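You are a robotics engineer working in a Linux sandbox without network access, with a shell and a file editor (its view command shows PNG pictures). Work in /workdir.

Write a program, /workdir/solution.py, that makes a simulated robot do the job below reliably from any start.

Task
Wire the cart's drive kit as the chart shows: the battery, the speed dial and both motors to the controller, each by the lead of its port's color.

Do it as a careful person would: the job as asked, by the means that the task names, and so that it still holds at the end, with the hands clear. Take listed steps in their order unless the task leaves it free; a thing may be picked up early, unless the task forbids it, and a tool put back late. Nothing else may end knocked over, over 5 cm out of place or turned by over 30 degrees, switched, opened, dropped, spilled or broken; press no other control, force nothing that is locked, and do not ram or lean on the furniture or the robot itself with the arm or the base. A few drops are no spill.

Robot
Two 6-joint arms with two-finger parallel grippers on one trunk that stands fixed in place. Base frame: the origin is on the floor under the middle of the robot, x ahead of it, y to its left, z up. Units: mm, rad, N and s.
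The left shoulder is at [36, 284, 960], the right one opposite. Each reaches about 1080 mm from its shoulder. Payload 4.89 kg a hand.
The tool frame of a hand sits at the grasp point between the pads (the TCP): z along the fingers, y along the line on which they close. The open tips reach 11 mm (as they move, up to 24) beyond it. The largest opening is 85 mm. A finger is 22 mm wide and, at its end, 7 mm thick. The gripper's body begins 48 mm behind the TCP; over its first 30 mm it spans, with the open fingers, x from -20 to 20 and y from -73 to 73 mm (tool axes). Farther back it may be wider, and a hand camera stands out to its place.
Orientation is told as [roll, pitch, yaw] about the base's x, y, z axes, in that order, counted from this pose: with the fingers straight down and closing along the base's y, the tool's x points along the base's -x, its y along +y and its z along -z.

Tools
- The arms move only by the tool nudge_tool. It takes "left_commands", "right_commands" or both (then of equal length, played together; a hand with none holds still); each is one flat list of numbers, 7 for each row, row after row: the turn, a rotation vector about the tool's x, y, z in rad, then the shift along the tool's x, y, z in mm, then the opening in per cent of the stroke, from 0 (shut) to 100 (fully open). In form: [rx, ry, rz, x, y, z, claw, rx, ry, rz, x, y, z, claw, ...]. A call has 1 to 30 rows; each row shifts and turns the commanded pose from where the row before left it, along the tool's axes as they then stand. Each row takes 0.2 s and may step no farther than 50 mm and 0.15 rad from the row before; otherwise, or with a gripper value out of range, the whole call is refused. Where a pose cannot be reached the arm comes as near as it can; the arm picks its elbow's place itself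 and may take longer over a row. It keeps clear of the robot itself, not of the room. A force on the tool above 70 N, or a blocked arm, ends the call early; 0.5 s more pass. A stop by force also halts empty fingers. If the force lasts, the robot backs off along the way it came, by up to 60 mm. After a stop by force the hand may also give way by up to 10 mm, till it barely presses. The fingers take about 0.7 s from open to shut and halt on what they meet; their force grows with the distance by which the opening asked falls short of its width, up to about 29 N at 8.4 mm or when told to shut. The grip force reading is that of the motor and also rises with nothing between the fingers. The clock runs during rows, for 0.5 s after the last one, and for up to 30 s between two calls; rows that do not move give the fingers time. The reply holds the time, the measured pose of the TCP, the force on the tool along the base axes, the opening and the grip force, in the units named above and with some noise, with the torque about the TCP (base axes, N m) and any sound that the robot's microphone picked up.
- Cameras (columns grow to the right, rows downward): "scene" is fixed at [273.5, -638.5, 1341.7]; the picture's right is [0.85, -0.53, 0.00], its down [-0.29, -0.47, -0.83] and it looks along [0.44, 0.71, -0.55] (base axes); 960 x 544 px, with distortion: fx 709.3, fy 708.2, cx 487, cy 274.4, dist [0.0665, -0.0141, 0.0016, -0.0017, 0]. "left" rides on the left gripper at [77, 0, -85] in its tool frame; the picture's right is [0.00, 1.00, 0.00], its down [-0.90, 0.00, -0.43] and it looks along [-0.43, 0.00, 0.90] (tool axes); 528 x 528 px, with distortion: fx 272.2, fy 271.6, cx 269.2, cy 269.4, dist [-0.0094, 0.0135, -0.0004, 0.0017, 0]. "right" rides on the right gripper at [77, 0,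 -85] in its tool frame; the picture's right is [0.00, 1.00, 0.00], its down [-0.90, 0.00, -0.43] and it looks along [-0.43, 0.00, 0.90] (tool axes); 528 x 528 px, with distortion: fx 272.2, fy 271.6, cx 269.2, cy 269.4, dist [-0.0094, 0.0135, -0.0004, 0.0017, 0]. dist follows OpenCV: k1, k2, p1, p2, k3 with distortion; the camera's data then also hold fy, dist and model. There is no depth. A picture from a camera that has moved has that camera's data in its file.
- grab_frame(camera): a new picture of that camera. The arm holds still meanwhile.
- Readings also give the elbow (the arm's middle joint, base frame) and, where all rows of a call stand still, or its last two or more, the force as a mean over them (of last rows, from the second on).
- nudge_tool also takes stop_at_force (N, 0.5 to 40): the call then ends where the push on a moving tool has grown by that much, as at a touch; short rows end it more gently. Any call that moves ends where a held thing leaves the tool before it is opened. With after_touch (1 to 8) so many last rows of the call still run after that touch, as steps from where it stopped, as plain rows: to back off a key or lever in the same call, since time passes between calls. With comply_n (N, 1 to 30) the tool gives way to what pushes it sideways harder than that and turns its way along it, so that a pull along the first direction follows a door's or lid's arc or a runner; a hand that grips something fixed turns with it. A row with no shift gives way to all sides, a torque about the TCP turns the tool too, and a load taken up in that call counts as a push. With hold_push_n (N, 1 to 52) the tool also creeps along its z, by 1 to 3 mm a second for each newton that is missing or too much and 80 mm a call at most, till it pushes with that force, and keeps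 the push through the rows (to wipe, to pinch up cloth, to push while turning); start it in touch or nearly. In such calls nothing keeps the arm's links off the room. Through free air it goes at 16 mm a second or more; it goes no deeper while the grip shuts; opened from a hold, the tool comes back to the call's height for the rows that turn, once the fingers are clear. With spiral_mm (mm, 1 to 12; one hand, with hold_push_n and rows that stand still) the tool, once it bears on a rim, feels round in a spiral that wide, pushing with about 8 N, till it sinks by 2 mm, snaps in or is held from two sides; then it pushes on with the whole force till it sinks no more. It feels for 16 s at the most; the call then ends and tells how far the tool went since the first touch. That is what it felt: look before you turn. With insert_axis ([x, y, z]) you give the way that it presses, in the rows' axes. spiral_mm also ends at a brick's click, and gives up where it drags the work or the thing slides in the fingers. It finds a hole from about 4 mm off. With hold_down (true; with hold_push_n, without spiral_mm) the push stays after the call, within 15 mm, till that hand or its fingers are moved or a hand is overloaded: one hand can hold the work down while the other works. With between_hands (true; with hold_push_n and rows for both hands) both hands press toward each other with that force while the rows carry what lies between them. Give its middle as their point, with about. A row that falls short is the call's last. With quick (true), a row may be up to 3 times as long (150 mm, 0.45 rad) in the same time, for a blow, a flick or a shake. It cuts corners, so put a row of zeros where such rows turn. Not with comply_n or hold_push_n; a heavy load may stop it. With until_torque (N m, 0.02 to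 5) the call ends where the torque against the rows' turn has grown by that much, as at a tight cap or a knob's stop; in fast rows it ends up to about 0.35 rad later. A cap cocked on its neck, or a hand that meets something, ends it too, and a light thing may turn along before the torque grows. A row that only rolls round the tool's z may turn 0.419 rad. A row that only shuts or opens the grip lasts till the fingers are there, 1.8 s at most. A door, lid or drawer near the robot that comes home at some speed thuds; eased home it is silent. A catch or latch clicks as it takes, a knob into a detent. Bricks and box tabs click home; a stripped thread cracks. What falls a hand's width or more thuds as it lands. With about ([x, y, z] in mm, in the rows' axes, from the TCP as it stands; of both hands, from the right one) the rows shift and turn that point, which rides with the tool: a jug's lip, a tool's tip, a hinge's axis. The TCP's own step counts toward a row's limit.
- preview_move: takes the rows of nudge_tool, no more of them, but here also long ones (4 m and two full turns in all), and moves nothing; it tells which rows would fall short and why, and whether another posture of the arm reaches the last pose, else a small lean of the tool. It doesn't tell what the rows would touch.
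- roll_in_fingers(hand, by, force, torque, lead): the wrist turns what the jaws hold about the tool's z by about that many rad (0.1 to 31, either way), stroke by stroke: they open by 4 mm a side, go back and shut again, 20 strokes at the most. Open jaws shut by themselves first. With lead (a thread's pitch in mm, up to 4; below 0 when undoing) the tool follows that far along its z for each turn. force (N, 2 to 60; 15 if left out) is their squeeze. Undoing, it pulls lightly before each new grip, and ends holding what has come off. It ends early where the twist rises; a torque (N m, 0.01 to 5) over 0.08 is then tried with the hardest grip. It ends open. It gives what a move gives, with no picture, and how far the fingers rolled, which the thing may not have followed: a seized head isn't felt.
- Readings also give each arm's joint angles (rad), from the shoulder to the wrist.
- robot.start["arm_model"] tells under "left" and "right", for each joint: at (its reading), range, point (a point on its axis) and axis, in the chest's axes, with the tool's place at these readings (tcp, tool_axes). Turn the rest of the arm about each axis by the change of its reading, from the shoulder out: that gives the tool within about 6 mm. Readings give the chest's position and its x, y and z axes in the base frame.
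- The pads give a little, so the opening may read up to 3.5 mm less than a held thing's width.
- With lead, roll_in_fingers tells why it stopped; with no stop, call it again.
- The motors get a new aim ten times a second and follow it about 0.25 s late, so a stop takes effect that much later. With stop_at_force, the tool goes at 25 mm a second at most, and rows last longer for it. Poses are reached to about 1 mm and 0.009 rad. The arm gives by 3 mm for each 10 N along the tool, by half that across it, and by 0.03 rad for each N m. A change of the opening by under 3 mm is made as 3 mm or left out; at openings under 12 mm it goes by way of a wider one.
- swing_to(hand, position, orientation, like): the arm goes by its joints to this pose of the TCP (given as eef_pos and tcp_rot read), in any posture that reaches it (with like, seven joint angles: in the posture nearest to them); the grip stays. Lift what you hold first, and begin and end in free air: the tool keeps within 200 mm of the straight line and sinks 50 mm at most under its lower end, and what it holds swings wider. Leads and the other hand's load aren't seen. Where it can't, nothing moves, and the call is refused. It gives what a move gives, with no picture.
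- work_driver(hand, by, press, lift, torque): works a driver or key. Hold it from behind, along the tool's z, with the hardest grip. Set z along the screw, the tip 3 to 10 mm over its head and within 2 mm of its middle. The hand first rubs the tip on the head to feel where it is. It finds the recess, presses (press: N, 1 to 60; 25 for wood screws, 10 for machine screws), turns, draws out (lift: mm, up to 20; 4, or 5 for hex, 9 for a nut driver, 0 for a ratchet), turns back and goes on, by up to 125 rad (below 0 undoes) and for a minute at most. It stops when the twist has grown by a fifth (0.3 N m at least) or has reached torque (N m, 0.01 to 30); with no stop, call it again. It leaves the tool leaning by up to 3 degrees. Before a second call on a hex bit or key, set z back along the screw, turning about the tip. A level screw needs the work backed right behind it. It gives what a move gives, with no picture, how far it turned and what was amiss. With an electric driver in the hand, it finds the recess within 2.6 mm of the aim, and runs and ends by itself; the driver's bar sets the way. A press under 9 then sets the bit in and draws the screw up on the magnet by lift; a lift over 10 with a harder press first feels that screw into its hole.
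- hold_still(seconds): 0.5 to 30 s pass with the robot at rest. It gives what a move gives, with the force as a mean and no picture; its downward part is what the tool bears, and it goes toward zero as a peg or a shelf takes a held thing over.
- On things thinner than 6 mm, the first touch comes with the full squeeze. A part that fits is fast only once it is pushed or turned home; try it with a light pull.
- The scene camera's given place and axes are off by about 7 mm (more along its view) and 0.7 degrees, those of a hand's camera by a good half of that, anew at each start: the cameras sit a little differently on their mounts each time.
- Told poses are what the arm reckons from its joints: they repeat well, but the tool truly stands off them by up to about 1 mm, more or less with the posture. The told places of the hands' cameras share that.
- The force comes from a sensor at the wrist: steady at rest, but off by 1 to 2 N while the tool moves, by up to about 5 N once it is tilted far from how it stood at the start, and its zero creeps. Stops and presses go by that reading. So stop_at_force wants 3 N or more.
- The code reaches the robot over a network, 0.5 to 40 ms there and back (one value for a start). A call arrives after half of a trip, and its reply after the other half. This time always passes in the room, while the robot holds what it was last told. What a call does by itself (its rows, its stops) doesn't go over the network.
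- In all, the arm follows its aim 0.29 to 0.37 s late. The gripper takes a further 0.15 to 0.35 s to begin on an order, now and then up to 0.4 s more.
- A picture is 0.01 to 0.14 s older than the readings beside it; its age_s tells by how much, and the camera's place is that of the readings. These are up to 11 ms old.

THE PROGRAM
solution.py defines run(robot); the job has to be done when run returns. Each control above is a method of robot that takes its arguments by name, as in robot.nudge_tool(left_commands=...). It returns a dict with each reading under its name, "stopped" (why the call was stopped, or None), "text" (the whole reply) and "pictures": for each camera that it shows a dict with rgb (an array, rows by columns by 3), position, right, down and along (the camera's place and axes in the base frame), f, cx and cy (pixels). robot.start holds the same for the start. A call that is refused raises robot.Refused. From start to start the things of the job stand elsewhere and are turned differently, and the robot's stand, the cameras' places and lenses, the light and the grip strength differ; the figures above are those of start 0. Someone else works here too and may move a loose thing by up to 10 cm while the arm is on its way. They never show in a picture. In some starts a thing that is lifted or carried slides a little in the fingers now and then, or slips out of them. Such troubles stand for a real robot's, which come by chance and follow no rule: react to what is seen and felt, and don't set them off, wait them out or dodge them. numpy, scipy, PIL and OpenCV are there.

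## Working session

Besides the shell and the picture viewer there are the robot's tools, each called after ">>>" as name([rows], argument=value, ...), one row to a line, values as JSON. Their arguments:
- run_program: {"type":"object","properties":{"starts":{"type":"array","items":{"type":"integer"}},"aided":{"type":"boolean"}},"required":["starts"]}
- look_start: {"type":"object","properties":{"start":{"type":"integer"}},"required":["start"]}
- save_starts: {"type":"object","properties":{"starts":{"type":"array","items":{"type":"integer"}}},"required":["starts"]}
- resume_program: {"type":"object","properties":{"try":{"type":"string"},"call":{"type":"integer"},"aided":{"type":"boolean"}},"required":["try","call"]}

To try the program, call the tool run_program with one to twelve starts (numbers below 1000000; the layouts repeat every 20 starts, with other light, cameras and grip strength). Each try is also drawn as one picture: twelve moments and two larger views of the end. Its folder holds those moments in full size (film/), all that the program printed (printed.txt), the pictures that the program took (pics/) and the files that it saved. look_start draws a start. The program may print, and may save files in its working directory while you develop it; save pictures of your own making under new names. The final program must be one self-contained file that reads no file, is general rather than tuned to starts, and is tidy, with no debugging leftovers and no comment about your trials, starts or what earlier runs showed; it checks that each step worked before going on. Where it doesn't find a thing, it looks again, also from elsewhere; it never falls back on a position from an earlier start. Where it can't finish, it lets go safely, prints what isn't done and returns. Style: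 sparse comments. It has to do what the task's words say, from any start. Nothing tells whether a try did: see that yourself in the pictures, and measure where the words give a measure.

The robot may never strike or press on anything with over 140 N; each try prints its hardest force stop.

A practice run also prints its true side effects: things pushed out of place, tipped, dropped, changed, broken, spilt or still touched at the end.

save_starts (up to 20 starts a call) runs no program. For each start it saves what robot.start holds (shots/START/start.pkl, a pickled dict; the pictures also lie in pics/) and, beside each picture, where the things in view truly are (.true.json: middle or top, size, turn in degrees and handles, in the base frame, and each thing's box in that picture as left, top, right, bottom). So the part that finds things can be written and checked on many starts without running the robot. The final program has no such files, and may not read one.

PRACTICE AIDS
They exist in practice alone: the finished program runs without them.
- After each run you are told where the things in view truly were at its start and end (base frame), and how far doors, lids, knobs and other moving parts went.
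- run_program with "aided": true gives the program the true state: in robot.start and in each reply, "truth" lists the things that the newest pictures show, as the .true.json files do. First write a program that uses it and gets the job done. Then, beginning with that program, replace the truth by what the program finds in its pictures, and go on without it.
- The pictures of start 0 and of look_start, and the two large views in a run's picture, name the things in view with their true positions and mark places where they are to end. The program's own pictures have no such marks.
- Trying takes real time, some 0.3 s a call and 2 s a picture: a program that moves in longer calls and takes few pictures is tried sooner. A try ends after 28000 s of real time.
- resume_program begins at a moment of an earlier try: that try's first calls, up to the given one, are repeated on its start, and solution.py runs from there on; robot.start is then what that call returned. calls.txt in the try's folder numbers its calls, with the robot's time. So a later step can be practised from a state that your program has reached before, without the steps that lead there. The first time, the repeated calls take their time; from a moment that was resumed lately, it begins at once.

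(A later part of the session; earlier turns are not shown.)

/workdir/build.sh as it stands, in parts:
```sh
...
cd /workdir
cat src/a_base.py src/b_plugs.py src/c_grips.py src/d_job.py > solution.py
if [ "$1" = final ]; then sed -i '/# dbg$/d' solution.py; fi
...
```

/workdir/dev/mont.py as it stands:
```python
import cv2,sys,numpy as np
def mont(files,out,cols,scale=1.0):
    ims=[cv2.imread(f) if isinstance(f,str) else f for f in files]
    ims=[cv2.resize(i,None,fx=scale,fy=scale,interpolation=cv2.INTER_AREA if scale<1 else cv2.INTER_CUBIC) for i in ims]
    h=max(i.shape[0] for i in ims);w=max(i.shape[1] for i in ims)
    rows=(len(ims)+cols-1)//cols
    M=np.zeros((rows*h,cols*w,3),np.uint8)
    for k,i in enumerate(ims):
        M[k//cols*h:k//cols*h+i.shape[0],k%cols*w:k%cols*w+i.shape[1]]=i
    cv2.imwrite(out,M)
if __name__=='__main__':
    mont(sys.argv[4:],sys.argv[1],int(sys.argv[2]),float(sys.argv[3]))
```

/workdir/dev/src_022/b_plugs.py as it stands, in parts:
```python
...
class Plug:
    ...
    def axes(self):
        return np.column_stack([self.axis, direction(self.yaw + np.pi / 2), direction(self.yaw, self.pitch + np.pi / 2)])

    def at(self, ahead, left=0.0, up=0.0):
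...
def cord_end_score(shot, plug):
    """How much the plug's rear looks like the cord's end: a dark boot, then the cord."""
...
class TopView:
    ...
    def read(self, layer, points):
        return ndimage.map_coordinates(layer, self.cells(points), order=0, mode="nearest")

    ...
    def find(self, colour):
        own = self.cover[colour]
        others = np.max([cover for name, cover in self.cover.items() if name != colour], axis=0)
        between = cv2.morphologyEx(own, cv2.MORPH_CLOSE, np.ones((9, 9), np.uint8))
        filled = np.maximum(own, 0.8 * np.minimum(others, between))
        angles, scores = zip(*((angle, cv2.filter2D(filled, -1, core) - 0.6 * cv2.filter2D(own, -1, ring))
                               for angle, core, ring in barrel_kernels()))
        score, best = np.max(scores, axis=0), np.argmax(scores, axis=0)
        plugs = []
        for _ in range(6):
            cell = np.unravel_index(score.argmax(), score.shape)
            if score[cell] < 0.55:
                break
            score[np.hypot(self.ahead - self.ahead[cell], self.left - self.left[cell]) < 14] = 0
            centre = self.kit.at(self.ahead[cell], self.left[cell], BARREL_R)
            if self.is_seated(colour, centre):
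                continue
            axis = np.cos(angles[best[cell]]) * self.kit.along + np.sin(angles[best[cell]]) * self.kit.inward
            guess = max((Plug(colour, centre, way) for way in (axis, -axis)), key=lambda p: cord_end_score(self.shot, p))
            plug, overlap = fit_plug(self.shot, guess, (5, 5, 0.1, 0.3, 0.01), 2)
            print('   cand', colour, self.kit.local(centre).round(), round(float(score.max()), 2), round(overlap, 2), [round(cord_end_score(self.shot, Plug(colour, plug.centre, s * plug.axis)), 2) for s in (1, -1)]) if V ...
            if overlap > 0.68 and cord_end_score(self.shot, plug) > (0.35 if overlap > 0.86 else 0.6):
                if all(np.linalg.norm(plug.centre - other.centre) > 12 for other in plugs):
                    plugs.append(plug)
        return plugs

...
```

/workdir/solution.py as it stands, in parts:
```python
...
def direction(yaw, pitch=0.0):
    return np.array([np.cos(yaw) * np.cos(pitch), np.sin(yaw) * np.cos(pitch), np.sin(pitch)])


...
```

```bash
cd /workdir && python - <<'E'
p='src/b_plugs.py'
s=open(p).read()
s=s.replace("""        return np.column_stack([self.axis, direction(self.yaw + np.pi / 2), direction(self.yaw, self.pitch + np.pi / 2)])
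""","""        left, up = direction(self.yaw + np.pi / 2), direction(self.yaw, self.pitch + np.pi / 2)
        return np.column_stack([self.axis, left, up])
""")
s=s.replace("""            guess = max((Plug(colour, centre, way) for way in (axis, -axis)), key=lambda p: cord_end_score(self.shot, p))
""","""            both = Plug(colour, centre, axis), Plug(colour, centre, -axis)
            guess = max(both, key=lambda plug: cord_end_score(self.shot, plug))
""")
open(p,'w').write(s)
E
./build.sh final && rm -f log.txt && awk 'length > 120 {print FILENAME": "FNR": "length}' solution.py; sed -n 1,36p solution.py; tail -22 solution.py; rm -rf dev/src_024; cp -r src dev/src_024; cp solution.py dev/solution_024.py; md5sum solution.py
```

```text
"""Wire the drive kit: every lead joins the two ports of its colour.

Lengths are in mm, angles in rad, forces in N, places in the base frame.
"""
from collections import Counter
from dataclasses import dataclass, field, replace
from itertools import product

import cv2
import numpy as np
from scipy import ndimage
from scipy.optimize import least_squares
from scipy.spatial.transform import Rotation

# Battery, speed dial, left motor, right motor.
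HUES = {"red": 1.0, "yellow": 46.0, "blue": 222.0, "green": 133.0}
FIRST_SIDE = {"red": 1, "yellow": -1, "blue": 1, "green": -1}  # the end to plug in first: 1 left, -1 right

BARREL_R, BARREL_HALF = 7.0, 14.0
PIN, BOOT, CORD_R = 10.0, 10.0, 2.0
LEAD_LENGTH = 380.0
DISC_R, PORT_HEIGHT = 12.0, 36.0
AREA_FRONT, AREA_RIGHT, AREA_LEFT = 238.0, 85.0, 115.0  # how far the work area reaches beyond the ports
UNIT_STEPS = ((0, 95), (13, 123), (33, 148))  # no unit is higher, from so far behind its front on

STROKE, TIP = 85.0, 23.5
PINCHED = 12.9  # the gap that the fingers read on a barrel
TILT = 10  # degrees that the hand leans away from the units as it plugs in
LIFT_OFF, STAND_OFF = 0.8, 45.0
PULL_LIMIT = 6.0

UP = np.array([0.0, 0.0, 1.0])
TOOL = np.zeros(3), np.eye(3)
STILL = (0.0,) * 6
deg = np.radians

                sides = sorted((2 * index - 1 for index in self.kit.free(colour)), reverse=FIRST_SIDE[colour] > 0)
                if not any(self.attempt(colour, side, wary=turn == 0) for side in sides):
                    self.goes[colour] = limit
                if "pop" in self.sounds:
                    self.check()
            if self.check():
                break
        self.use(None)


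def run(robot):
    sounds = set()
    hands = [Hand(robot, side, sounds) for side in ("left", "right")]
    kit = survey(hands)
    if kit is None:
        print("Not done: the eight ports were not all found, so nothing is wired.")
        return
    job = Wiring(hands, kit, sounds)
    job.work()
    for colour in HUES:
        if kit.free(colour):
            print(f"Not done: the {colour} lead is in {2 - len(kit.free(colour))} of its 2 ports.")
c93ad711cb266e309b6970391611abeb  solution.py
```

>>> run_program(starts=[100,101,102,103,104,105,106,107,108,109])

```text
start 100: the program ran to its end; ended at 642 s after 354 calls; force stops 0; side effects: none; picture: runs/024_start100/film.png
truly, at the start (base frame, mm): red lead middle [687.0, -74.0, 745.0]; red plug middle [744.0, 127.0, 747.0], turned 155.0 degrees; red plug middle [680.0, -284.0, 746.0], turned 1.0 degrees; yellow lead middle [717.0, 83.0, 743.0]; yellow plug middle [727.0, 294.0, 747.0], turned -3.0 degrees; yellow plug middle [707.0, -129.0, 747.0], turned -3.0 degrees; blue lead middle [685.0, -10.0, 743.0]; blue plug middle [670.0, 201.0, 747.0], turned 2.0 degrees; blue plug middle [697.0, -221.0, 747.0], turned -2.0 degrees; green lead middle [596.0, -3.0, 743.0]; green plug middle [590.0, 208.0, 746.0], turned 1.0 degrees; green plug middle [598.0, -215.0, 746.0], turned -179.0 degrees; new bag bracket middle [710.0, 385.0, 765.0], turned -6.0 degrees; star knob middle [625.0, 460.0, 749.0], turned -90.0 degrees; star knob middle [625.0, 520.0, 749.0], turned -90.0 degrees
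truly, at the end (base frame, mm): red lead middle [666.0, 92.0, 757.0]; red plug middle [776.0, 155.0, 776.0], turned 89.0 degrees; red plug middle [776.0, 53.0, 776.0], turned 92.0 degrees; yellow lead middle [676.0, -100.0, 758.0]; yellow plug middle [776.0, 9.0, 776.0], turned -89.0 degrees; yellow plug middle [776.0, -160.0, 776.0], turned -92.0 degrees; blue lead middle [698.0, 115.0, 756.0]; blue plug middle [776.0, 265.0, 776.0], turned 87.0 degrees; blue plug middle [776.0, -35.0, 776.0], turned -91.0 degrees; green lead middle [674.0, -187.0, 758.0]; green plug middle [776.0, -79.0, 776.0], turned -90.0 degrees; green plug middle [776.0, -265.0, 776.0], turned -91.0 degrees; star knob middle [625.0, 460.0, 749.0], turned -90.0 degrees; new bag bracket middle [710.0, 385.0, 765.0], turned -6.0 degrees; star knob middle [625.0, 520.0, 749.0], turned -90.0 degrees; clamp plate middle [625.0, 625.0, 744.0], turned -90.0 degrees

start 101: the program ran to its end; ended at 520 s after 282 calls; force stops 0; side effects: none; picture: runs/024_start101/film.png
truly, at the start (base frame, mm): red lead middle [677.0, -38.0, 743.0]; red plug middle [678.0, 174.0, 746.0], turned -179.0 degrees; red plug middle [682.0, -249.0, 746.0], turned 1.0 degrees; yellow lead middle [634.0, 79.0, 743.0]; yellow plug middle [622.0, 290.0, 747.0], turned -177.0 degrees; yellow plug middle [647.0, -132.0, 747.0], turned 3.0 degrees; blue lead middle [728.0, 90.0, 743.0]; blue plug middle [713.0, 301.0, 747.0], turned 4.0 degrees; blue plug middle [744.0, -122.0, 747.0], turned 4.0 degrees; green lead middle [601.0, -1.0, 743.0]; green plug middle [582.0, 209.0, 746.0], turned 5.0 degrees; green plug middle [616.0, -213.0, 746.0], turned -175.0 degrees; new bag bracket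 middle [710.0, 385.0, 765.0], turned -6.0 degrees; star knob middle [625.0, 460.0, 749.0], turned -90.0 degrees; star knob middle [625.0, 520.0, 749.0], turned -90.0 degrees
truly, at the end (base frame, mm): red lead middle [667.0, 90.0, 757.0]; red plug middle [776.0, 155.0, 776.0], turned 89.0 degrees; red plug middle [776.0, 53.0, 776.0], turned 92.0 degrees; yellow lead middle [672.0, -92.0, 758.0]; yellow plug middle [776.0, 9.0, 776.0], turned -91.0 degrees; yellow plug middle [776.0, -160.0, 776.0], turned -96.0 degrees; blue lead middle [700.0, 114.0, 756.0]; blue plug middle [776.0, 265.0, 776.0], turned 90.0 degrees; blue plug middle [776.0, -35.0, 776.0], turned 90.0 degrees; green lead middle [671.0, -180.0, 759.0]; green plug middle [776.0, -79.0, 776.0], turned -93.0 degrees; green plug middle [776.0, -265.0, 776.0], turned -91.0 degrees; star knob middle [625.0, 460.0, 749.0], turned -90.0 degrees; new bag bracket middle [710.0, 385.0, 765.0], turned -6.0 degrees; star knob middle [625.0, 520.0, 749.0], turned -90.0 degrees; clamp plate middle [625.0, 625.0, 744.0], turned -90.0 degrees

start 102: the program ran to its end; ended at 641 s after 351 calls; force stops 0; side effects: none; picture: runs/024_start102/film.png
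truly, at the start (base frame, mm): red lead middle [726.0, -10.0, 743.0]; red plug middle [731.0, 201.0, 746.0], turned 180.0 degrees; red plug middle [727.0, -222.0, 746.0], turned -1.0 degrees; yellow lead middle [766.0, -183.0, 743.0]; yellow plug middle [769.0, 29.0, 746.0], turned 179.0 degrees; yellow plug middle [772.0, -395.0, 746.0], turned 0.0 degrees; blue lead middle [788.0, -101.0, 743.0]; blue plug middle [783.0, 111.0, 747.0], turned 0.0 degrees; blue plug middle [787.0, -313.0, 747.0], turned 1.0 degrees; green lead middle [655.0, -119.0, 743.0]; green plug middle [671.0, 92.0, 746.0], turned -5.0 degrees; green plug middle [635.0, -330.0, 746.0], turned 175.0 degrees; new bag bracket middle [760.0, 285.0, 765.0], turned -6.0 degrees
truly, at the end (base frame, mm): red lead middle [716.0, -7.0, 758.0]; red plug middle [826.0, 55.0, 776.0], turned 89.0 degrees; red plug middle [826.0, -47.0, 776.0], turned 91.0 degrees; yellow lead middle [721.0, -190.0, 756.0]; yellow plug middle [826.0, -91.0, 776.0], turned -90.0 degrees; yellow plug middle [826.0, -260.0, 776.0], turned 91.0 degrees; blue lead middle [750.0, 16.0, 760.0]; blue plug middle [826.0, 165.0, 776.0], turned 90.0 degrees; blue plug middle [826.0, -135.0, 776.0], turned 89.0 degrees; green lead middle [721.0, -278.0, 758.0]; green plug middle [826.0, -179.0, 776.0], turned -90.0 degrees; green plug middle [826.0, -365.0, 776.0], turned -90.0 degrees; star knob middle [675.0, 360.0, 749.0], turned -90.0 degrees; new bag bracket middle [760.0, 285.0, 765.0], turned -6.0 degrees; cracked bag bracket middle [890.0, 475.0, 765.0], turned -90.0 degrees

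start 103: the program ran to its end; ended at 568 s after 308 calls; force stops 0; side effects: none; picture: runs/024_start103/film.png
truly, at the start (base frame, mm): red lead middle [686.0, 10.0, 743.0]; red plug middle [686.0, 221.0, 746.0], turned -179.0 degrees; red plug middle [691.0, -202.0, 746.0], turned 1.0 degrees; yellow lead middle [619.0, 52.0, 743.0]; yellow plug middle [598.0, 263.0, 747.0], turned -175.0 degrees; yellow plug middle [641.0, -159.0, 747.0], turned 6.0 degrees; blue lead middle [736.0, 10.0, 743.0]; blue plug middle [749.0, 222.0, 747.0], turned -3.0 degrees; blue plug middle [725.0, -201.0, 747.0], turned -3.0 degrees; green lead middle [615.0, 35.0, 744.0]; green plug middle [635.0, 244.0, 746.0], turned -3.0 degrees; green plug middle [581.0, -173.0, 746.0], turned 173.0 degrees; new bag bracket middle [710.0, 385.0, 765.0], turned -6.0 degrees; star knob middle [625.0, 460.0, 749.0], turned -90.0 degrees; star knob middle [625.0, 520.0, 749.0], turned -90.0 degrees
truly, at the end (base frame, mm): red lead middle [666.0, 92.0, 757.0]; red plug middle [776.0, 155.0, 776.0], turned 90.0 degrees; red plug middle [776.0, 53.0, 776.0], turned 90.0 degrees; yellow lead middle [698.0, -114.0, 760.0]; yellow plug middle [776.0, 9.0, 776.0], turned -90.0 degrees; yellow plug middle [776.0, -160.0, 776.0], turned 91.0 degrees; blue lead middle [700.0, 114.0, 755.0]; blue plug middle [776.0, 264.0, 776.0], turned 92.0 degrees; blue plug middle [776.0, -35.0, 776.0], turned 88.0 degrees; green lead middle [676.0, -191.0, 755.0]; green plug middle [776.0, -79.0, 776.0], turned -89.0 degrees; green plug middle [776.0, -265.0, 776.0], turned -89.0 degrees; star knob middle [625.0, 460.0, 749.0], turned -90.0 degrees; new bag bracket middle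 [710.0, 385.0, 765.0], turned -6.0 degrees; star knob middle [625.0, 520.0, 749.0], turned -90.0 degrees; cracked bag bracket middle [840.0, 575.0, 765.0], turned -90.0 degrees

start 104: the program ran to its end; ended at 585 s after 323 calls; force stops 0; side effects: none; picture: runs/024_start104/film.png
truly, at the start (base frame, mm): red lead middle [728.0, -80.0, 743.0]; red plug middle [732.0, 131.0, 746.0], turned 180.0 degrees; red plug middle [730.0, -292.0, 746.0], turned 0.0 degrees; yellow lead middle [705.0, -10.0, 743.0]; yellow plug middle [715.0, 202.0, 747.0], turned 177.0 degrees; yellow plug middle [696.0, -221.0, 747.0], turned -3.0 degrees; blue lead middle [785.0, 20.0, 743.0]; blue plug middle [802.0, 231.0, 747.0], turned -5.0 degrees; blue plug middle [768.0, -191.0, 747.0], turned -5.0 degrees; green lead middle [655.0, -83.0, 743.0]; green plug middle [646.0, 128.0, 746.0], turned 2.0 degrees; green plug middle [660.0, -295.0, 746.0], turned -178.0 degrees; new bag bracket middle [760.0, 335.0, 765.0], turned -6.0 degrees; star knob middle [675.0, 410.0, 749.0], turned -90.0 degrees; star knob middle [675.0, 470.0, 749.0], turned -90.0 degrees
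truly, at the end (base frame, mm): red lead middle [716.0, 41.0, 757.0]; red plug middle [826.0, 105.0, 776.0], turned 89.0 degrees; red plug middle [826.0, 3.0, 776.0], turned 91.0 degrees; yellow lead middle [722.0, -140.0, 756.0]; yellow plug middle [826.0, -41.0, 776.0], turned 88.0 degrees; yellow plug middle [826.0, -210.0, 776.0], turned 91.0 degrees; blue lead middle [750.0, 64.0, 756.0]; blue plug middle [826.0, 215.0, 776.0], turned 90.0 degrees; blue plug middle [826.0, -85.0, 776.0], turned 87.0 degrees; green lead middle [721.0, -229.0, 758.0]; green plug middle [826.0, -129.0, 776.0], turned -90.0 degrees; green plug middle [826.0, -315.0, 776.0], turned -90.0 degrees; star knob middle [675.0, 410.0, 749.0], turned -90.0 degrees; star knob middle [675.0, 470.0, 749.0], turned -90.0 degrees; new bag bracket middle [760.0, 335.0, 765.0], turned -6.0 degrees; clamp plate middle [675.0, 575.0, 744.0], turned -90.0 degrees

start 105: the program ran to its end; ended at 565 s after 297 calls; force stops 0; side effects: none; picture: runs/024_start105/film.png
truly, at the start (base frame, mm): red lead middle [679.0, -65.0, 744.0]; red plug middle [661.0, 147.0, 746.0], turned -176.0 degrees; red plug middle [701.0, -275.0, 746.0], turned 2.0 degrees; yellow lead middle [667.0, -174.0, 743.0]; yellow plug middle [663.0, 37.0, 746.0], turned -177.0 degrees; yellow plug middle [670.0, -385.0, 746.0], turned 0.0 degrees; blue lead middle [732.0, -130.0, 743.0]; blue plug middle [753.0, 81.0, 747.0], turned -6.0 degrees; blue plug middle [711.0, -341.0, 747.0], turned -6.0 degrees; green lead middle [607.0, -163.0, 743.0]; green plug middle [613.0, 48.0, 746.0], turned -2.0 degrees; green plug middle [597.0, -375.0, 746.0], turned 178.0 degrees; new bag bracket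 middle [710.0, 285.0, 765.0], turned -6.0 degrees; star knob middle [625.0, 360.0, 749.0], turned -90.0 degrees; star knob middle [625.0, 420.0, 749.0], turned -90.0 degrees
truly, at the end (base frame, mm): red lead middle [668.0, -15.0, 757.0]; red plug middle [776.0, 55.0, 776.0], turned 89.0 degrees; red plug middle [776.0, -47.0, 776.0], turned 90.0 degrees; yellow lead middle [672.0, -189.0, 756.0]; yellow plug middle [776.0, -91.0, 776.0], turned 90.0 degrees; yellow plug middle [776.0, -260.0, 776.0], turned 90.0 degrees; blue lead middle [700.0, 14.0, 755.0]; blue plug middle [776.0, 165.0, 776.0], turned 91.0 degrees; blue plug middle [776.0, -135.0, 776.0], turned 89.0 degrees; green lead middle [671.0, -279.0, 758.0]; green plug middle [776.0, -179.0, 776.0], turned -90.0 degrees; green plug middle [776.0, -365.0, 776.0], turned -90.0 degrees; star knob middle [625.0, 420.0, 749.0], turned -90.0 degrees; star knob middle [625.0, 360.0, 749.0], turned -90.0 degrees; clamp plate middle [625.0, 525.0, 744.0], turned -90.0 degrees; new bag bracket middle [710.0, 285.0, 765.0], turned -6.0 degrees

start 106: the program ran to its end; ended at 790 s after 417 calls; force stops 0; side effects: none; picture: runs/024_start106/film.png
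truly, at the start (base frame, mm): red lead middle [748.0, -30.0, 743.0]; red plug middle [752.0, 182.0, 746.0], turned 180.0 degrees; red plug middle [749.0, -241.0, 746.0], turned 0.0 degrees; yellow lead middle [709.0, -192.0, 744.0]; yellow plug middle [668.0, 15.0, 746.0], turned 9.0 degrees; yellow plug middle [746.0, -401.0, 746.0], turned -170.0 degrees; blue lead middle [698.0, -120.0, 743.0]; blue plug middle [715.0, 85.0, 747.0], turned -172.0 degrees; blue plug middle [678.0, -326.0, 747.0], turned 2.0 degrees; green lead middle [603.0, -164.0, 743.0]; green plug middle [591.0, 47.0, 746.0], turned 3.0 degrees; green plug middle [612.0, -376.0, 746.0], turned -177.0 degrees; new bag bracket middle [710.0, 285.0, 765.0], turned -6.0 degrees; star knob middle [625.0, 360.0, 749.0], turned -90.0 degrees; star knob middle [625.0, 420.0, 749.0], turned -90.0 degrees
truly, at the end (base frame, mm): red lead middle [678.0, -34.0, 758.0]; red plug middle [776.0, 55.0, 776.0], turned 89.0 degrees; red plug middle [776.0, -47.0, 776.0], turned 89.0 degrees; yellow lead middle [674.0, -179.0, 757.0]; yellow plug middle [776.0, -91.0, 776.0], turned -90.0 degrees; yellow plug middle [776.0, -260.0, 776.0], turned -91.0 degrees; blue lead middle [697.0, 14.0, 757.0]; blue plug middle [776.0, 165.0, 776.0], turned -91.0 degrees; blue plug middle [776.0, -135.0, 776.0], turned -91.0 degrees; green lead middle [671.0, -278.0, 758.0]; green plug middle [776.0, -179.0, 776.0], turned -92.0 degrees; green plug middle [776.0, -365.0, 776.0], turned -90.0 degrees; new bag bracket middle [710.0, 285.0, 765.0], turned -6.0 degrees; cracked bag bracket middle [840.0, 475.0, 765.0], turned -90.0 degrees; bag rest leaflet middle [1009.0, 485.0, 873.0], turned -90.0 degrees

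start 107: the program ran to its end; ended at 565 s after 302 calls; force stops 0; side effects: none; picture: runs/024_start107/film.png
truly, at the start (base frame, mm): red lead middle [696.0, 58.0, 743.0]; red plug middle [699.0, 270.0, 746.0], turned 180.0 degrees; red plug middle [697.0, -153.0, 746.0], turned 0.0 degrees; yellow lead middle [651.0, 39.0, 743.0]; yellow plug middle [665.0, 250.0, 747.0], turned 175.0 degrees; yellow plug middle [638.0, -172.0, 747.0], turned -4.0 degrees; blue lead middle [745.0, -53.0, 743.0]; blue plug middle [744.0, 159.0, 747.0], turned 0.0 degrees; blue plug middle [746.0, -265.0, 747.0], turned 0.0 degrees; green lead middle [583.0, -4.0, 743.0]; green plug middle [577.0, 208.0, 746.0], turned 1.0 degrees; green plug middle [584.0, -216.0, 746.0], turned -179.0 degrees; new bag bracket middle [710.0, 385.0, 765.0], turned -6.0 degrees; star knob middle [625.0, 460.0, 749.0], turned -90.0 degrees
truly, at the end (base frame, mm): red lead middle [666.0, 92.0, 757.0]; red plug middle [776.0, 155.0, 776.0], turned 90.0 degrees; red plug middle [776.0, 53.0, 776.0], turned 90.0 degrees; yellow lead middle [671.0, -91.0, 758.0]; yellow plug middle [776.0, 9.0, 776.0], turned -90.0 degrees; yellow plug middle [776.0, -160.0, 776.0], turned 89.0 degrees; blue lead middle [699.0, 114.0, 757.0]; blue plug middle [776.0, 264.0, 776.0], turned 92.0 degrees; blue plug middle [776.0, -35.0, 776.0], turned 87.0 degrees; green lead middle [671.0, -179.0, 759.0]; green plug middle [776.0, -79.0, 776.0], turned -92.0 degrees; green plug middle [775.0, -265.0, 776.0], turned -88.0 degrees; star knob middle [625.0, 460.0, 749.0], turned -90.0 degrees; new bag bracket middle [710.0, 385.0, 765.0], turned -6.0 degrees; star knob middle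 [625.0, 520.0, 749.0], turned -90.0 degrees; clamp plate middle [625.0, 625.0, 744.0], turned -90.0 degrees

start 108: the program ran to its end; ended at 615 s after 332 calls; force stops 0; side effects: none; picture: runs/024_start108/film.png
truly, at the start (base frame, mm): red lead middle [776.0, 30.0, 743.0]; red plug middle [804.0, 240.0, 746.0], turned 173.0 degrees; red plug middle [752.0, -180.0, 746.0], turned -7.0 degrees; yellow lead middle [720.0, 1.0, 743.0]; yellow plug middle [746.0, 211.0, 747.0], turned 173.0 degrees; yellow plug middle [694.0, -210.0, 747.0], turned -7.0 degrees; blue lead middle [746.0, -68.0, 743.0]; blue plug middle [755.0, 143.0, 747.0], turned -2.0 degrees; blue plug middle [738.0, -280.0, 747.0], turned -2.0 degrees; green lead middle [643.0, -45.0, 743.0]; green plug middle [650.0, 166.0, 746.0], turned -2.0 degrees; green plug middle [633.0, -257.0, 746.0], turned 178.0 degrees; new bag bracket middle [760.0, 335.0, 765.0], turned -6.0 degrees; star knob middle [675.0, 410.0, 749.0], turned -90.0 degrees
truly, at the end (base frame, mm): red lead middle [717.0, 39.0, 757.0]; red plug middle [826.0, 105.0, 776.0], turned 90.0 degrees; red plug middle [826.0, 3.0, 776.0], turned 91.0 degrees; yellow lead middle [721.0, -140.0, 758.0]; yellow plug middle [826.0, -41.0, 776.0], turned -90.0 degrees; yellow plug middle [826.0, -210.0, 776.0], turned -91.0 degrees; blue lead middle [747.0, 63.0, 757.0]; blue plug middle [826.0, 215.0, 776.0], turned -92.0 degrees; blue plug middle [826.0, -85.0, 776.0], turned -89.0 degrees; green lead middle [721.0, -229.0, 758.0]; green plug middle [826.0, -129.0, 776.0], turned -89.0 degrees; green plug middle [826.0, -315.0, 776.0], turned -90.0 degrees; new bag bracket middle [760.0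, 335.0, 765.0], turned -6.0 degrees; cracked bag bracket middle [890.0, 525.0, 765.0], turned -90.0 degrees

start 109: the program ran to its end; ended at 653 s after 358 calls; force stops 0; side effects: none; picture: runs/024_start109/film.png
truly, at the start (base frame, mm): red lead middle [762.0, 31.0, 744.0]; red plug middle [804.0, 238.0, 746.0], turned 169.0 degrees; red plug middle [724.0, -178.0, 746.0], turned -11.0 degrees; yellow lead middle [693.0, -34.0, 743.0]; yellow plug middle [706.0, 177.0, 747.0], turned 177.0 degrees; yellow plug middle [681.0, -246.0, 747.0], turned -3.0 degrees; blue lead middle [765.0, -62.0, 743.0]; blue plug middle [773.0, 149.0, 747.0], turned 7.0 degrees; blue plug middle [758.0, -274.0, 747.0], turned -2.0 degrees; green lead middle [658.0, -91.0, 743.0]; green plug middle [671.0, 120.0, 746.0], turned -4.0 degrees; green plug middle [642.0, -302.0, 746.0], turned 176.0 degrees; new bag bracket middle [760.0, 335.0, 765.0], turned -6.0 degrees; star knob middle [675.0, 410.0, 749.0], turned -90.0 degrees; star knob middle [675.0, 470.0, 749.0], turned -90.0 degrees
truly, at the end (base frame, mm): red lead middle [716.0, 44.0, 757.0]; red plug middle [826.0, 105.0, 776.0], turned 89.0 degrees; red plug middle [826.0, 3.0, 776.0], turned 92.0 degrees; yellow lead middle [724.0, -144.0, 756.0]; yellow plug middle [826.0, -41.0, 776.0], turned 89.0 degrees; yellow plug middle [825.0, -211.0, 775.0], turned 97.0 degrees; blue lead middle [747.0, 64.0, 757.0]; blue plug middle [826.0, 215.0, 776.0], turned -91.0 degrees; blue plug middle [826.0, -85.0, 776.0], turned -89.0 degrees; green lead middle [726.0, -239.0, 758.0]; green plug middle [826.0, -129.0, 776.0], turned -91.0 degrees; green plug middle [826.0, -315.0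, 776.0], turned -90.0 degrees; star knob middle [675.0, 410.0, 749.0], turned -90.0 degrees; star knob middle [675.0, 470.0, 749.0], turned -90.0 degrees; new bag bracket middle [760.0, 335.0, 765.0], turned -6.0 degrees; clamp plate middle [675.0, 575.0, 744.0], turned -90.0 degrees
```

>>> run_program(starts=[110,111,112,113,114,115,116,117,118,119])

```text
start 110: the program ran to its end; ended at 574 s after 314 calls; force stops 0; side effects: none; picture: runs/025_start110/film.png
truly, at the start (base frame, mm): red lead middle [699.0, -60.0, 743.0]; red plug middle [692.0, 152.0, 746.0], turned -180.0 degrees; red plug middle [718.0, -271.0, 746.0], turned 2.0 degrees; yellow lead middle [657.0, -61.0, 743.0]; yellow plug middle [655.0, 151.0, 747.0], turned -179.0 degrees; yellow plug middle [659.0, -272.0, 747.0], turned 1.0 degrees; blue lead middle [719.0, 75.0, 743.0]; blue plug middle [692.0, 283.0, 747.0], turned 10.0 degrees; blue plug middle [739.0, -135.0, 747.0], turned -172.0 degrees; green lead middle [621.0, 6.0, 743.0]; green plug middle [638.0, 217.0, 746.0], turned -5.0 degrees; green plug middle [599.0, -205.0, 746.0], turned 175.0 degrees; new bag bracket middle [710.0, 385.0, 765.0], turned -6.0 degrees
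truly, at the end (base frame, mm): red lead middle [672.0, 76.0, 756.0]; red plug middle [775.0, 154.0, 775.0], turned 87.0 degrees; red plug middle [776.0, 52.0, 776.0], turned 91.0 degrees; yellow lead middle [671.0, -91.0, 758.0]; yellow plug middle [776.0, 9.0, 776.0], turned -89.0 degrees; yellow plug middle [776.0, -160.0, 776.0], turned -91.0 degrees; blue lead middle [700.0, 114.0, 755.0]; blue plug middle [776.0, 265.0, 776.0], turned 90.0 degrees; blue plug middle [776.0, -35.0, 776.0], turned 89.0 degrees; green lead middle [681.0, -200.0, 760.0]; green plug middle [775.0, -79.0, 775.0], turned -88.0 degrees; green plug middle [776.0, -265.0, 776.0], turned -90.0 degrees; star knob middle [625.0, 460.0, 749.0], turned -90.0 degrees; new bag bracket middle [710.0, 385.0, 765.0], turned -6.0 degrees; clamp plate middle [625.0, 625.0, 744.0], turned -90.0 degrees; cracked bag bracket middle [840.0, 575.0, 765.0], turned -90.0 degrees

start 111: the program ran to its end; ended at 569 s after 307 calls; force stops 0; side effects: none; picture: runs/025_start111/film.png
truly, at the start (base frame, mm): red lead middle [684.0, -43.0, 743.0]; red plug middle [683.0, 169.0, 746.0], turned -179.0 degrees; red plug middle [690.0, -255.0, 746.0], turned 1.0 degrees; yellow lead middle [650.0, -119.0, 743.0]; yellow plug middle [661.0, 92.0, 747.0], turned 176.0 degrees; yellow plug middle [640.0, -331.0, 747.0], turned -3.0 degrees; blue lead middle [746.0, 28.0, 743.0]; blue plug middle [764.0, 239.0, 747.0], turned -5.0 degrees; blue plug middle [729.0, -183.0, 747.0], turned -5.0 degrees; green lead middle [607.0, -45.0, 743.0]; green plug middle [627.0, 165.0, 746.0], turned -6.0 degrees; green plug middle [584.0, -256.0, 746.0], turned 174.0 degrees; new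 bag bracket middle [710.0, 335.0, 765.0], turned -6.0 degrees; star knob middle [625.0, 410.0, 749.0], turned -90.0 degrees; star knob middle [625.0, 470.0, 749.0], turned -90.0 degrees
truly, at the end (base frame, mm): red lead middle [666.0, 42.0, 757.0]; red plug middle [776.0, 105.0, 776.0], turned 91.0 degrees; red plug middle [776.0, 3.0, 776.0], turned 90.0 degrees; yellow lead middle [680.0, -153.0, 756.0]; yellow plug middle [776.0, -41.0, 776.0], turned 95.0 degrees; yellow plug middle [775.0, -212.0, 776.0], turned 96.0 degrees; blue lead middle [700.0, 64.0, 756.0]; blue plug middle [776.0, 215.0, 776.0], turned 91.0 degrees; blue plug middle [776.0, -85.0, 776.0], turned 89.0 degrees; green lead middle [678.0, -243.0, 758.0]; green plug middle [776.0, -129.0, 776.0], turned -93.0 degrees; green plug middle [776.0, -315.0, 776.0], turned -90.0 degrees; star knob middle [625.0, 410.0, 749.0], turned -90.0 degrees; new bag bracket middle [710.0, 335.0, 765.0], turned -6.0 degrees; cracked bag bracket middle [840.0, 525.0, 765.0], turned -90.0 degrees; bag rest leaflet middle [1009.0, 535.0, 873.0], turned -90.0 degrees

start 112: the program ran to its end; ended at 624 s after 333 calls; force stops 0; side effects: none; picture: runs/025_start112/film.png
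truly, at the start (base frame, mm): red lead middle [687.0, 34.0, 743.0]; red plug middle [677.0, 246.0, 746.0], turned -177.0 degrees; red plug middle [699.0, -178.0, 746.0], turned 3.0 degrees; yellow lead middle [663.0, -50.0, 743.0]; yellow plug middle [673.0, 162.0, 747.0], turned 178.0 degrees; yellow plug middle [658.0, -261.0, 746.0], turned -2.0 degrees; blue lead middle [757.0, -15.0, 743.0]; blue plug middle [757.0, 196.0, 747.0], turned 0.0 degrees; blue plug middle [757.0, -227.0, 747.0], turned 0.0 degrees; green lead middle [627.0, -130.0, 743.0]; green plug middle [601.0, 80.0, 746.0], turned 7.0 degrees; green plug middle [649.0, -341.0, 746.0], turned -173.0 degrees; new bag bracket middle [710.0, 335.0, 765.0], turned -6.0 degrees; star knob middle [625.0, 410.0, 749.0], turned -90.0 degrees; star knob middle [625.0, 470.0, 749.0], turned -90.0 degrees
truly, at the end (base frame, mm): red lead middle [669.0, 33.0, 757.0]; red plug middle [776.0, 105.0, 776.0], turned 90.0 degrees; red plug middle [776.0, 3.0, 776.0], turned 90.0 degrees; yellow lead middle [675.0, -145.0, 756.0]; yellow plug middle [776.0, -41.0, 776.0], turned 88.0 degrees; yellow plug middle [776.0, -210.0, 776.0], turned 91.0 degrees; blue lead middle [700.0, 64.0, 755.0]; blue plug middle [776.0, 215.0, 776.0], turned 90.0 degrees; blue plug middle [776.0, -85.0, 776.0], turned 92.0 degrees; green lead middle [672.0, -233.0, 758.0]; green plug middle [776.0, -129.0, 776.0], turned -89.0 degrees; green plug middle [776.0, -315.0, 776.0], turned -91.0 degrees; star knob middle [625.0, 410.0, 749.0], turned -90.0 degrees; star knob middle [625.0, 470.0, 749.0], turned -90.0 degrees; new bag bracket middle [710.0, 335.0, 765.0], turned -6.0 degrees; clamp plate middle [625.0, 575.0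, 744.0], turned -90.0 degrees

start 113: the program ran to its end; ended at 631 s after 339 calls; force stops 0; side effects: none; picture: runs/025_start113/film.png
truly, at the start (base frame, mm): red lead middle [724.0, -61.0, 743.0]; red plug middle [754.0, 149.0, 746.0], turned 173.0 degrees; red plug middle [700.0, -271.0, 746.0], turned -7.0 degrees; yellow lead middle [662.0, -83.0, 743.0]; yellow plug middle [672.0, 129.0, 747.0], turned 176.0 degrees; yellow plug middle [652.0, -294.0, 747.0], turned -3.0 degrees; blue lead middle [712.0, 40.0, 744.0]; blue plug middle [704.0, 250.0, 746.0], turned -179.0 degrees; blue plug middle [772.0, -156.0, 746.0], turned 31.0 degrees; green lead middle [600.0, 15.0, 743.0]; green plug middle [601.0, 227.0, 746.0], turned -1.0 degrees; green plug middle [595.0, -197.0, 746.0], turned 179.0 degrees; new bag bracket middle [710.0, 385.0, 765.0], turned -6.0 degrees; star knob middle [625.0, 460.0, 749.0], turned -90.0 degrees; star knob middle [625.0, 520.0, 749.0], turned -90.0 degrees
truly, at the end (base frame, mm): red lead middle [676.0, 74.0, 757.0]; red plug middle [776.0, 155.0, 776.0], turned 89.0 degrees; red plug middle [776.0, 53.0, 776.0], turned 91.0 degrees; yellow lead middle [670.0, -85.0, 757.0]; yellow plug middle [776.0, 9.0, 775.0], turned -82.0 degrees; yellow plug middle [776.0, -160.0, 776.0], turned 89.0 degrees; blue lead middle [698.0, 114.0, 760.0]; blue plug middle [776.0, 265.0, 776.0], turned 91.0 degrees; blue plug middle [776.0, -35.0, 776.0], turned 89.0 degrees; green lead middle [671.0, -179.0, 759.0]; green plug middle [776.0, -79.0, 776.0], turned -90.0 degrees; green plug middle [776.0, -265.0, 776.0], turned -89.0 degrees; star knob middle [625.0, 460.0, 749.0], turned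 -90.0 degrees; new bag bracket middle [710.0, 385.0, 765.0], turned -6.0 degrees; cracked bag bracket middle [840.0, 575.0, 765.0], turned -90.0 degrees; bag rest leaflet middle [1009.0, 585.0, 873.0], turned -90.0 degrees

start 114: the program ran to its end; ended at 667 s after 354 calls; force stops 0; side effects: none; picture: runs/025_start114/film.png
truly, at the start (base frame, mm): red lead middle [702.0, -87.0, 743.0]; red plug middle [744.0, 119.0, 746.0], turned 156.0 degrees; red plug middle [710.0, -297.0, 746.0], turned 5.0 degrees; yellow lead middle [659.0, 57.0, 743.0]; yellow plug middle [665.0, 269.0, 747.0], turned -2.0 degrees; yellow plug middle [655.0, -154.0, 747.0], turned -1.0 degrees; blue lead middle [748.0, 39.0, 743.0]; blue plug middle [744.0, 251.0, 747.0], turned -179.0 degrees; blue plug middle [750.0, -172.0, 747.0], turned 2.0 degrees; green lead middle [677.0, -6.0, 744.0]; green plug middle [637.0, 199.0, 746.0], turned 16.0 degrees; green plug middle [687.0, -217.0, 746.0], turned -176.0 degrees; new bag bracket middle [710.0, 385.0, 765.0], turned -6.0 degrees; star knob middle [625.0, 460.0, 749.0], turned -90.0 degrees; star knob middle [625.0, 520.0, 749.0], turned -90.0 degrees
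truly, at the end (base frame, mm): red lead middle [681.0, 135.0, 758.0]; red plug middle [776.0, 155.0, 776.0], turned 89.0 degrees; red plug middle [776.0, 53.0, 776.0], turned 88.0 degrees; yellow lead middle [668.0, -81.0, 758.0]; yellow plug middle [776.0, 9.0, 776.0], turned -89.0 degrees; yellow plug middle [776.0, -160.0, 776.0], turned 75.0 degrees; blue lead middle [700.0, 114.0, 754.0]; blue plug middle [776.0, 264.0, 776.0], turned 92.0 degrees; blue plug middle [776.0, -35.0, 776.0], turned 88.0 degrees; green lead middle [672.0, -174.0, 759.0]; green plug middle [776.0, -79.0, 776.0], turned -92.0 degrees; green plug middle [776.0, -265.0, 776.0], turned -88.0 degrees; star knob middle [625.0, 460.0, 749.0], turned -90.0 degrees; new bag bracket middle [710.0, 385.0, 765.0], turned -6.0 degrees; star knob middle [625.0, 520.0, 749.0], turned -90.0 degrees; clamp plate middle [625.0, 625.0, 744.0], turned -90.0 degrees

start 115: the program ran to its end; ended at 588 s after 313 calls; force stops 0; side effects: none; picture: runs/025_start115/film.png
truly, at the start (base frame, mm): red lead middle [731.0, 83.0, 743.0]; red plug middle [720.0, 295.0, 746.0], turned -176.0 degrees; red plug middle [748.0, -128.0, 746.0], turned 4.0 degrees; yellow lead middle [665.0, -7.0, 743.0]; yellow plug middle [668.0, 204.0, 747.0], turned 179.0 degrees; yellow plug middle [664.0, -219.0, 747.0], turned -1.0 degrees; blue lead middle [700.0, -78.0, 743.0]; blue plug middle [718.0, 133.0, 747.0], turned -5.0 degrees; blue plug middle [683.0, -289.0, 747.0], turned -5.0 degrees; green lead middle [608.0, -51.0, 743.0]; green plug middle [595.0, 160.0, 746.0], turned 3.0 degrees; green plug middle [617.0, -263.0, 746.0], turned -177.0 degrees; new bag bracket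 middle [710.0, 385.0, 765.0], turned -6.0 degrees; star knob middle [625.0, 460.0, 749.0], turned -90.0 degrees
truly, at the end (base frame, mm): red lead middle [667.0, 89.0, 757.0]; red plug middle [776.0, 155.0, 776.0], turned 90.0 degrees; red plug middle [776.0, 53.0, 776.0], turned 93.0 degrees; yellow lead middle [671.0, -92.0, 757.0]; yellow plug middle [776.0, 9.0, 776.0], turned -91.0 degrees; yellow plug middle [775.0, -160.0, 776.0], turned 103.0 degrees; blue lead middle [699.0, 114.0, 757.0]; blue plug middle [776.0, 265.0, 776.0], turned 92.0 degrees; blue plug middle [776.0, -35.0, 776.0], turned 90.0 degrees; green lead middle [671.0, -181.0, 759.0]; green plug middle [776.0, -79.0, 776.0], turned -93.0 degrees; green plug middle [775.0, -265.0, 776.0], turned -87.0 degrees; new bag bracket middle [710.0, 385.0, 765.0], turned -6.0 degrees; cracked bag bracket middle [840.0, 575.0, 765.0], turned -90.0 degrees; bag rest leaflet middle [1009.0, 585.0, 873.0], turned -90.0 degrees

start 116: the program ran to its end; ended at 841 s after 452 calls; force stops 0; side effects: none; picture: runs/025_start116/film.png
truly, at the start (base frame, mm): red lead middle [671.0, 84.0, 744.0]; red plug middle [661.0, 292.0, 746.0], turned 8.0 degrees; red plug middle [679.0, -125.0, 747.0], turned -166.0 degrees; yellow lead middle [655.0, -76.0, 743.0]; yellow plug middle [648.0, 135.0, 746.0], turned -174.0 degrees; yellow plug middle [666.0, -288.0, 746.0], turned 4.0 degrees; blue lead middle [759.0, 90.0, 743.0]; blue plug middle [762.0, 302.0, 747.0], turned 0.0 degrees; blue plug middle [758.0, -122.0, 747.0], turned 0.0 degrees; green lead middle [625.0, -7.0, 743.0]; green plug middle [630.0, 204.0, 746.0], turned -2.0 degrees; green plug middle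 [616.0, -219.0, 746.0], turned 178.0 degrees; new bag bracket middle [710.0, 385.0, 765.0], turned -6.0 degrees; star knob middle [625.0, 460.0, 749.0], turned -90.0 degrees; star knob middle [625.0, 520.0, 749.0], turned -90.0 degrees
truly, at the end (base frame, mm): red lead middle [704.0, 45.0, 762.0]; red plug middle [776.0, 155.0, 776.0], turned -89.0 degrees; red plug middle [775.0, 52.0, 776.0], turned 28.0 degrees; yellow lead middle [671.0, -90.0, 757.0]; yellow plug middle [776.0, 9.0, 776.0], turned -89.0 degrees; yellow plug middle [776.0, -160.0, 776.0], turned 91.0 degrees; blue lead middle [701.0, 114.0, 754.0]; blue plug middle [776.0, 265.0, 776.0], turned 91.0 degrees; blue plug middle [776.0, -35.0, 776.0], turned 93.0 degrees; green lead middle [676.0, -191.0, 758.0]; green plug middle [776.0, -79.0, 776.0], turned 92.0 degrees; green plug middle [776.0, -265.0, 776.0], turned 90.0 degrees; star knob middle [625.0, 460.0, 749.0], turned -90.0 degrees; new bag bracket middle [710.0, 385.0, 765.0], turned -6.0 degrees; cracked bag bracket middle [840.0, 575.0, 765.0], turned -90.0 degrees; bag rest leaflet middle [1009.0, 585.0, 873.0], turned -90.0 degrees

start 117: the program ran to its end; ended at 518 s after 283 calls; force stops 0; side effects: none; picture: runs/025_start117/film.png
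truly, at the start (base frame, mm): red lead middle [701.0, -91.0, 743.0]; red plug middle [683.0, 120.0, 746.0], turned -174.0 degrees; red plug middle [723.0, -302.0, 746.0], turned 5.0 degrees; yellow lead middle [658.0, -51.0, 743.0]; yellow plug middle [648.0, 161.0, 747.0], turned -178.0 degrees; yellow plug middle [669.0, -262.0, 747.0], turned 3.0 degrees; blue lead middle [720.0, 3.0, 743.0]; blue plug middle [715.0, 215.0, 747.0], turned 2.0 degrees; blue plug middle [726.0, -208.0, 747.0], turned 2.0 degrees; green lead middle [616.0, -36.0, 743.0]; green plug middle [606.0, 176.0, 746.0], turned 2.0 degrees; green plug middle [623.0, -248.0, 746.0], turned -178.0 degrees; new bag bracket middle [710.0, 385.0, 765.0], turned -6.0 degrees; star knob middle [625.0, 460.0, 749.0], turned -90.0 degrees; star knob middle [625.0, 520.0, 749.0], turned -90.0 degrees
truly, at the end (base frame, mm): red lead middle [667.0, 90.0, 757.0]; red plug middle [776.0, 155.0, 776.0], turned 89.0 degrees; red plug middle [776.0, 53.0, 776.0], turned 90.0 degrees; yellow lead middle [671.0, -91.0, 758.0]; yellow plug middle [776.0, 9.0, 776.0], turned -90.0 degrees; yellow plug middle [776.0, -160.0, 776.0], turned 92.0 degrees; blue lead middle [697.0, 113.0, 756.0]; blue plug middle [776.0, 265.0, 776.0], turned -86.0 degrees; blue plug middle [776.0, -35.0, 776.0], turned -89.0 degrees; green lead middle [671.0, -179.0, 758.0]; green plug middle [776.0, -79.0, 776.0], turned -89.0 degrees; green plug middle [776.0, -265.0, 776.0], turned -89.0 degrees; star knob middle [625.0, 460.0, 749.0], turned -90.0 degrees; new bag bracket middle [710.0, 385.0, 765.0], turned -6.0 degrees; cracked bag bracket middle [840.0, 575.0, 765.0], turned -90.0 degrees; bag rest leaflet middle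 [1009.0, 585.0, 873.0], turned -90.0 degrees

start 118: the program ran to its end; ended at 634 s after 336 calls; force stops 0; side effects: none; picture: runs/025_start118/film.png
truly, at the start (base frame, mm): red lead middle [752.0, 97.0, 744.0]; red plug middle [755.0, 309.0, 746.0], turned -180.0 degrees; red plug middle [759.0, -114.0, 747.0], turned -2.0 degrees; yellow lead middle [746.0, -76.0, 744.0]; yellow plug middle [716.0, 130.0, 747.0], turned -153.0 degrees; yellow plug middle [749.0, -287.0, 746.0], turned -1.0 degrees; blue lead middle [699.0, 34.0, 743.0]; blue plug middle [678.0, 245.0, 747.0], turned 6.0 degrees; blue plug middle [720.0, -177.0, 747.0], turned 6.0 degrees; green lead middle [603.0, -13.0, 743.0]; green plug middle [603.0, 199.0, 746.0], turned -1.0 degrees; green plug middle [599.0, -225.0, 746.0], turned 179.0 degrees; new bag bracket middle [710.0, 385.0, 765.0], turned -6.0 degrees; star knob middle [625.0, 460.0, 749.0], turned -90.0 degrees; star knob middle [625.0, 520.0, 749.0], turned -90.0 degrees
truly, at the end (base frame, mm): red lead middle [728.0, 62.0, 754.0]; red plug middle [776.0, 155.0, 776.0], turned 90.0 degrees; red plug middle [776.0, 53.0, 776.0], turned 87.0 degrees; yellow lead middle [673.0, -92.0, 757.0]; yellow plug middle [776.0, 9.0, 776.0], turned -91.0 degrees; yellow plug middle [776.0, -160.0, 776.0], turned 91.0 degrees; blue lead middle [697.0, 113.0, 757.0]; blue plug middle [776.0, 265.0, 776.0], turned -90.0 degrees; blue plug middle [776.0, -35.0, 776.0], turned -90.0 degrees; green lead middle [671.0, -179.0, 759.0]; green plug middle [776.0, -79.0, 776.0], turned -92.0 degrees; green plug middle [775.0, -265.0, 776.0], turned -88.0 degrees; new bag bracket middle [710.0,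 385.0, 765.0], turned -6.0 degrees; cracked bag bracket middle [840.0, 575.0, 765.0], turned -90.0 degrees; bag rest leaflet middle [1009.0, 585.0, 873.0], turned -90.0 degrees

start 119: the program ran to its end; ended at 521 s after 291 calls; force stops 0; side effects: none; picture: runs/025_start119/film.png
truly, at the start (base frame, mm): red lead middle [692.0, -9.0, 743.0]; red plug middle [696.0, 203.0, 746.0], turned 180.0 degrees; red plug middle [693.0, -221.0, 746.0], turned 0.0 degrees; yellow lead middle [637.0, -35.0, 743.0]; yellow plug middle [633.0, 176.0, 747.0], turned -179.0 degrees; yellow plug middle [642.0, -247.0, 747.0], turned 1.0 degrees; blue lead middle [736.0, -64.0, 743.0]; blue plug middle [730.0, 147.0, 747.0], turned 2.0 degrees; blue plug middle [743.0, -276.0, 747.0], turned 2.0 degrees; green lead middle [594.0, -54.0, 743.0]; green plug middle [582.0, 158.0, 746.0], turned 3.0 degrees; green plug middle [603.0, -265.0, 746.0], turned -177.0 degrees; new bag bracket middle [710.0, 385.0, 765.0], turned -6.0 degrees; star knob middle [625.0, 460.0, 749.0], turned -90.0 degrees; star knob middle [625.0, 520.0, 749.0], turned -90.0 degrees
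truly, at the end (base frame, mm): red lead middle [666.0, 91.0, 757.0]; red plug middle [776.0, 155.0, 776.0], turned 89.0 degrees; red plug middle [776.0, 53.0, 776.0], turned 92.0 degrees; yellow lead middle [672.0, -88.0, 756.0]; yellow plug middle [776.0, 9.0, 776.0], turned 89.0 degrees; yellow plug middle [776.0, -160.0, 776.0], turned 90.0 degrees; blue lead middle [700.0, 114.0, 755.0]; blue plug middle [776.0, 265.0, 776.0], turned 90.0 degrees; blue plug middle [776.0, -35.0, 776.0], turned 89.0 degrees; green lead middle [671.0, -179.0, 759.0]; green plug middle [776.0, -79.0, 776.0], turned -92.0 degrees; green plug middle [776.0, -265.0, 776.0], turned -88.0 degrees; star knob middle [625.0, 460.0, 749.0], turned -90.0 degrees; new bag bracket middle [710.0, 385.0, 765.0], turned -6.0 degrees; star knob middle [625.0, 520.0, 749.0], turned -90.0 degrees; clamp plate middle [625.0, 625.0, 744.0], turned -90.0 degrees
```

```bash
cd /workdir && ls runs/024_start106 && head -30 runs/024_start106/calls.txt | cut -c1-200; for d in runs/024_start* runs/025_start*; do echo "$d: printed=[$(cat $d/printed.txt)]"; done
```

```text
calls.txt
film
film.png
pics
printed.txt
solution.py
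1 2.4 s nudge_tool
2 3.9 s nudge_tool
3 6.0 s nudge_tool
4 6.0 s grab_frame
5 7.7 s nudge_tool
6 7.7 s grab_frame
7 10.6 s nudge_tool
8 12.6 s nudge_tool
9 12.7 s grab_frame
10 14.3 s nudge_tool
11 14.3 s grab_frame
12 17.2 s nudge_tool
13 19.5 s nudge_tool
14 19.5 s grab_frame
15 21.9 s nudge_tool
16 21.9 s grab_frame
17 24.3 s nudge_tool
18 24.3 s grab_frame
19 26.8 s nudge_tool
20 26.8 s grab_frame
21 29.1 s nudge_tool
22 29.1 s grab_frame
23 30.6 s nudge_tool
24 30.6 s grab_frame
25 32.4 s nudge_tool
26 32.4 s grab_frame
27 35.4 s nudge_tool
28 37.3 s nudge_tool
29 37.3 s grab_frame
30 39.6 s nudge_tool
runs/024_start100: printed=[]
runs/024_start101: printed=[]
runs/024_start102: printed=[]
runs/024_start103: printed=[]
runs/024_start104: printed=[]
runs/024_start105: printed=[]
runs/024_start106: printed=[]
runs/024_start107: printed=[]
runs/024_start108: printed=[]
runs/024_start109: printed=[]
runs/025_start110: printed=[]
runs/025_start111: printed=[]
runs/025_start112: printed=[]
runs/025_start113: printed=[]
runs/025_start114: printed=[]
runs/025_start115: printed=[]
runs/025_start116: printed=[]
runs/025_start117: printed=[]
runs/025_start118: printed=[]
runs/025_start119: printed=[]
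```

```bash
cd /workdir && cat dev/tops.py; ls runs/025_start116/pics | tail -8; python - <<'E'
import glob,cv2,numpy as np
rows=[]
for s in (110,114,115,116,118):
    fs=sorted(glob.glob(f'runs/025_start{s}/pics/*.png'))[-3:]
    ims=[]
    for f in fs[::-1]:
        im=cv2.imread(f)[110:340]
        im=np.clip(im.astype(np.float32)*170/np.percentile(im,85),0,255).astype(np.uint8)
        cv2.putText(im,f'{s} '+f.split('/')[-1],(5,15),0,0.5,(0,0,255),1)
        ims.append(im)
    rows.append(np.hstack(ims))
cv2.imwrite('v/ends_025.jpg',np.vstack(rows),[1,90])
E
```

```text
import sys,glob,json,cv2,numpy as np; sys.path[:0]=['dev']
from mont import mont
# top views of runs, turned so that the units are at the top
out=[]
args=sys.argv[1:]; sel=None
if ':' in args[-1]: sel=slice(*[int(x) if x else None for x in args.pop().split(':')])
for d in args:
    ims=[]
    for f in sorted(glob.glob(d+'/pics/*t.png'))[2:]:
        c=json.load(open(f[:-4]+'.json'))
        if c['position'][2]>1035 and c['along'][2]<-0.88:
            im=cv2.imread(f)[0:310][::-1,::-1].astype(float); im=np.clip(im*150/np.percentile(im,70),0,255).astype('uint8')
            cv2.putText(im,d.split('start')[1]+' '+f.split('/')[-1][:-4],(5,300),0,.5,(255,255,255),1); ims.append(im)
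    out+=ims[sel] if sel else ims
mont(out,'v/a.jpg',4 if len(out)>6 else min(3,len(out)),.8 if len(out)>6 else 1)
483_left.json
483_left.png
497_right.json
497_right.png
499_right.json
499_right.png
502_left.json
502_left.png
```

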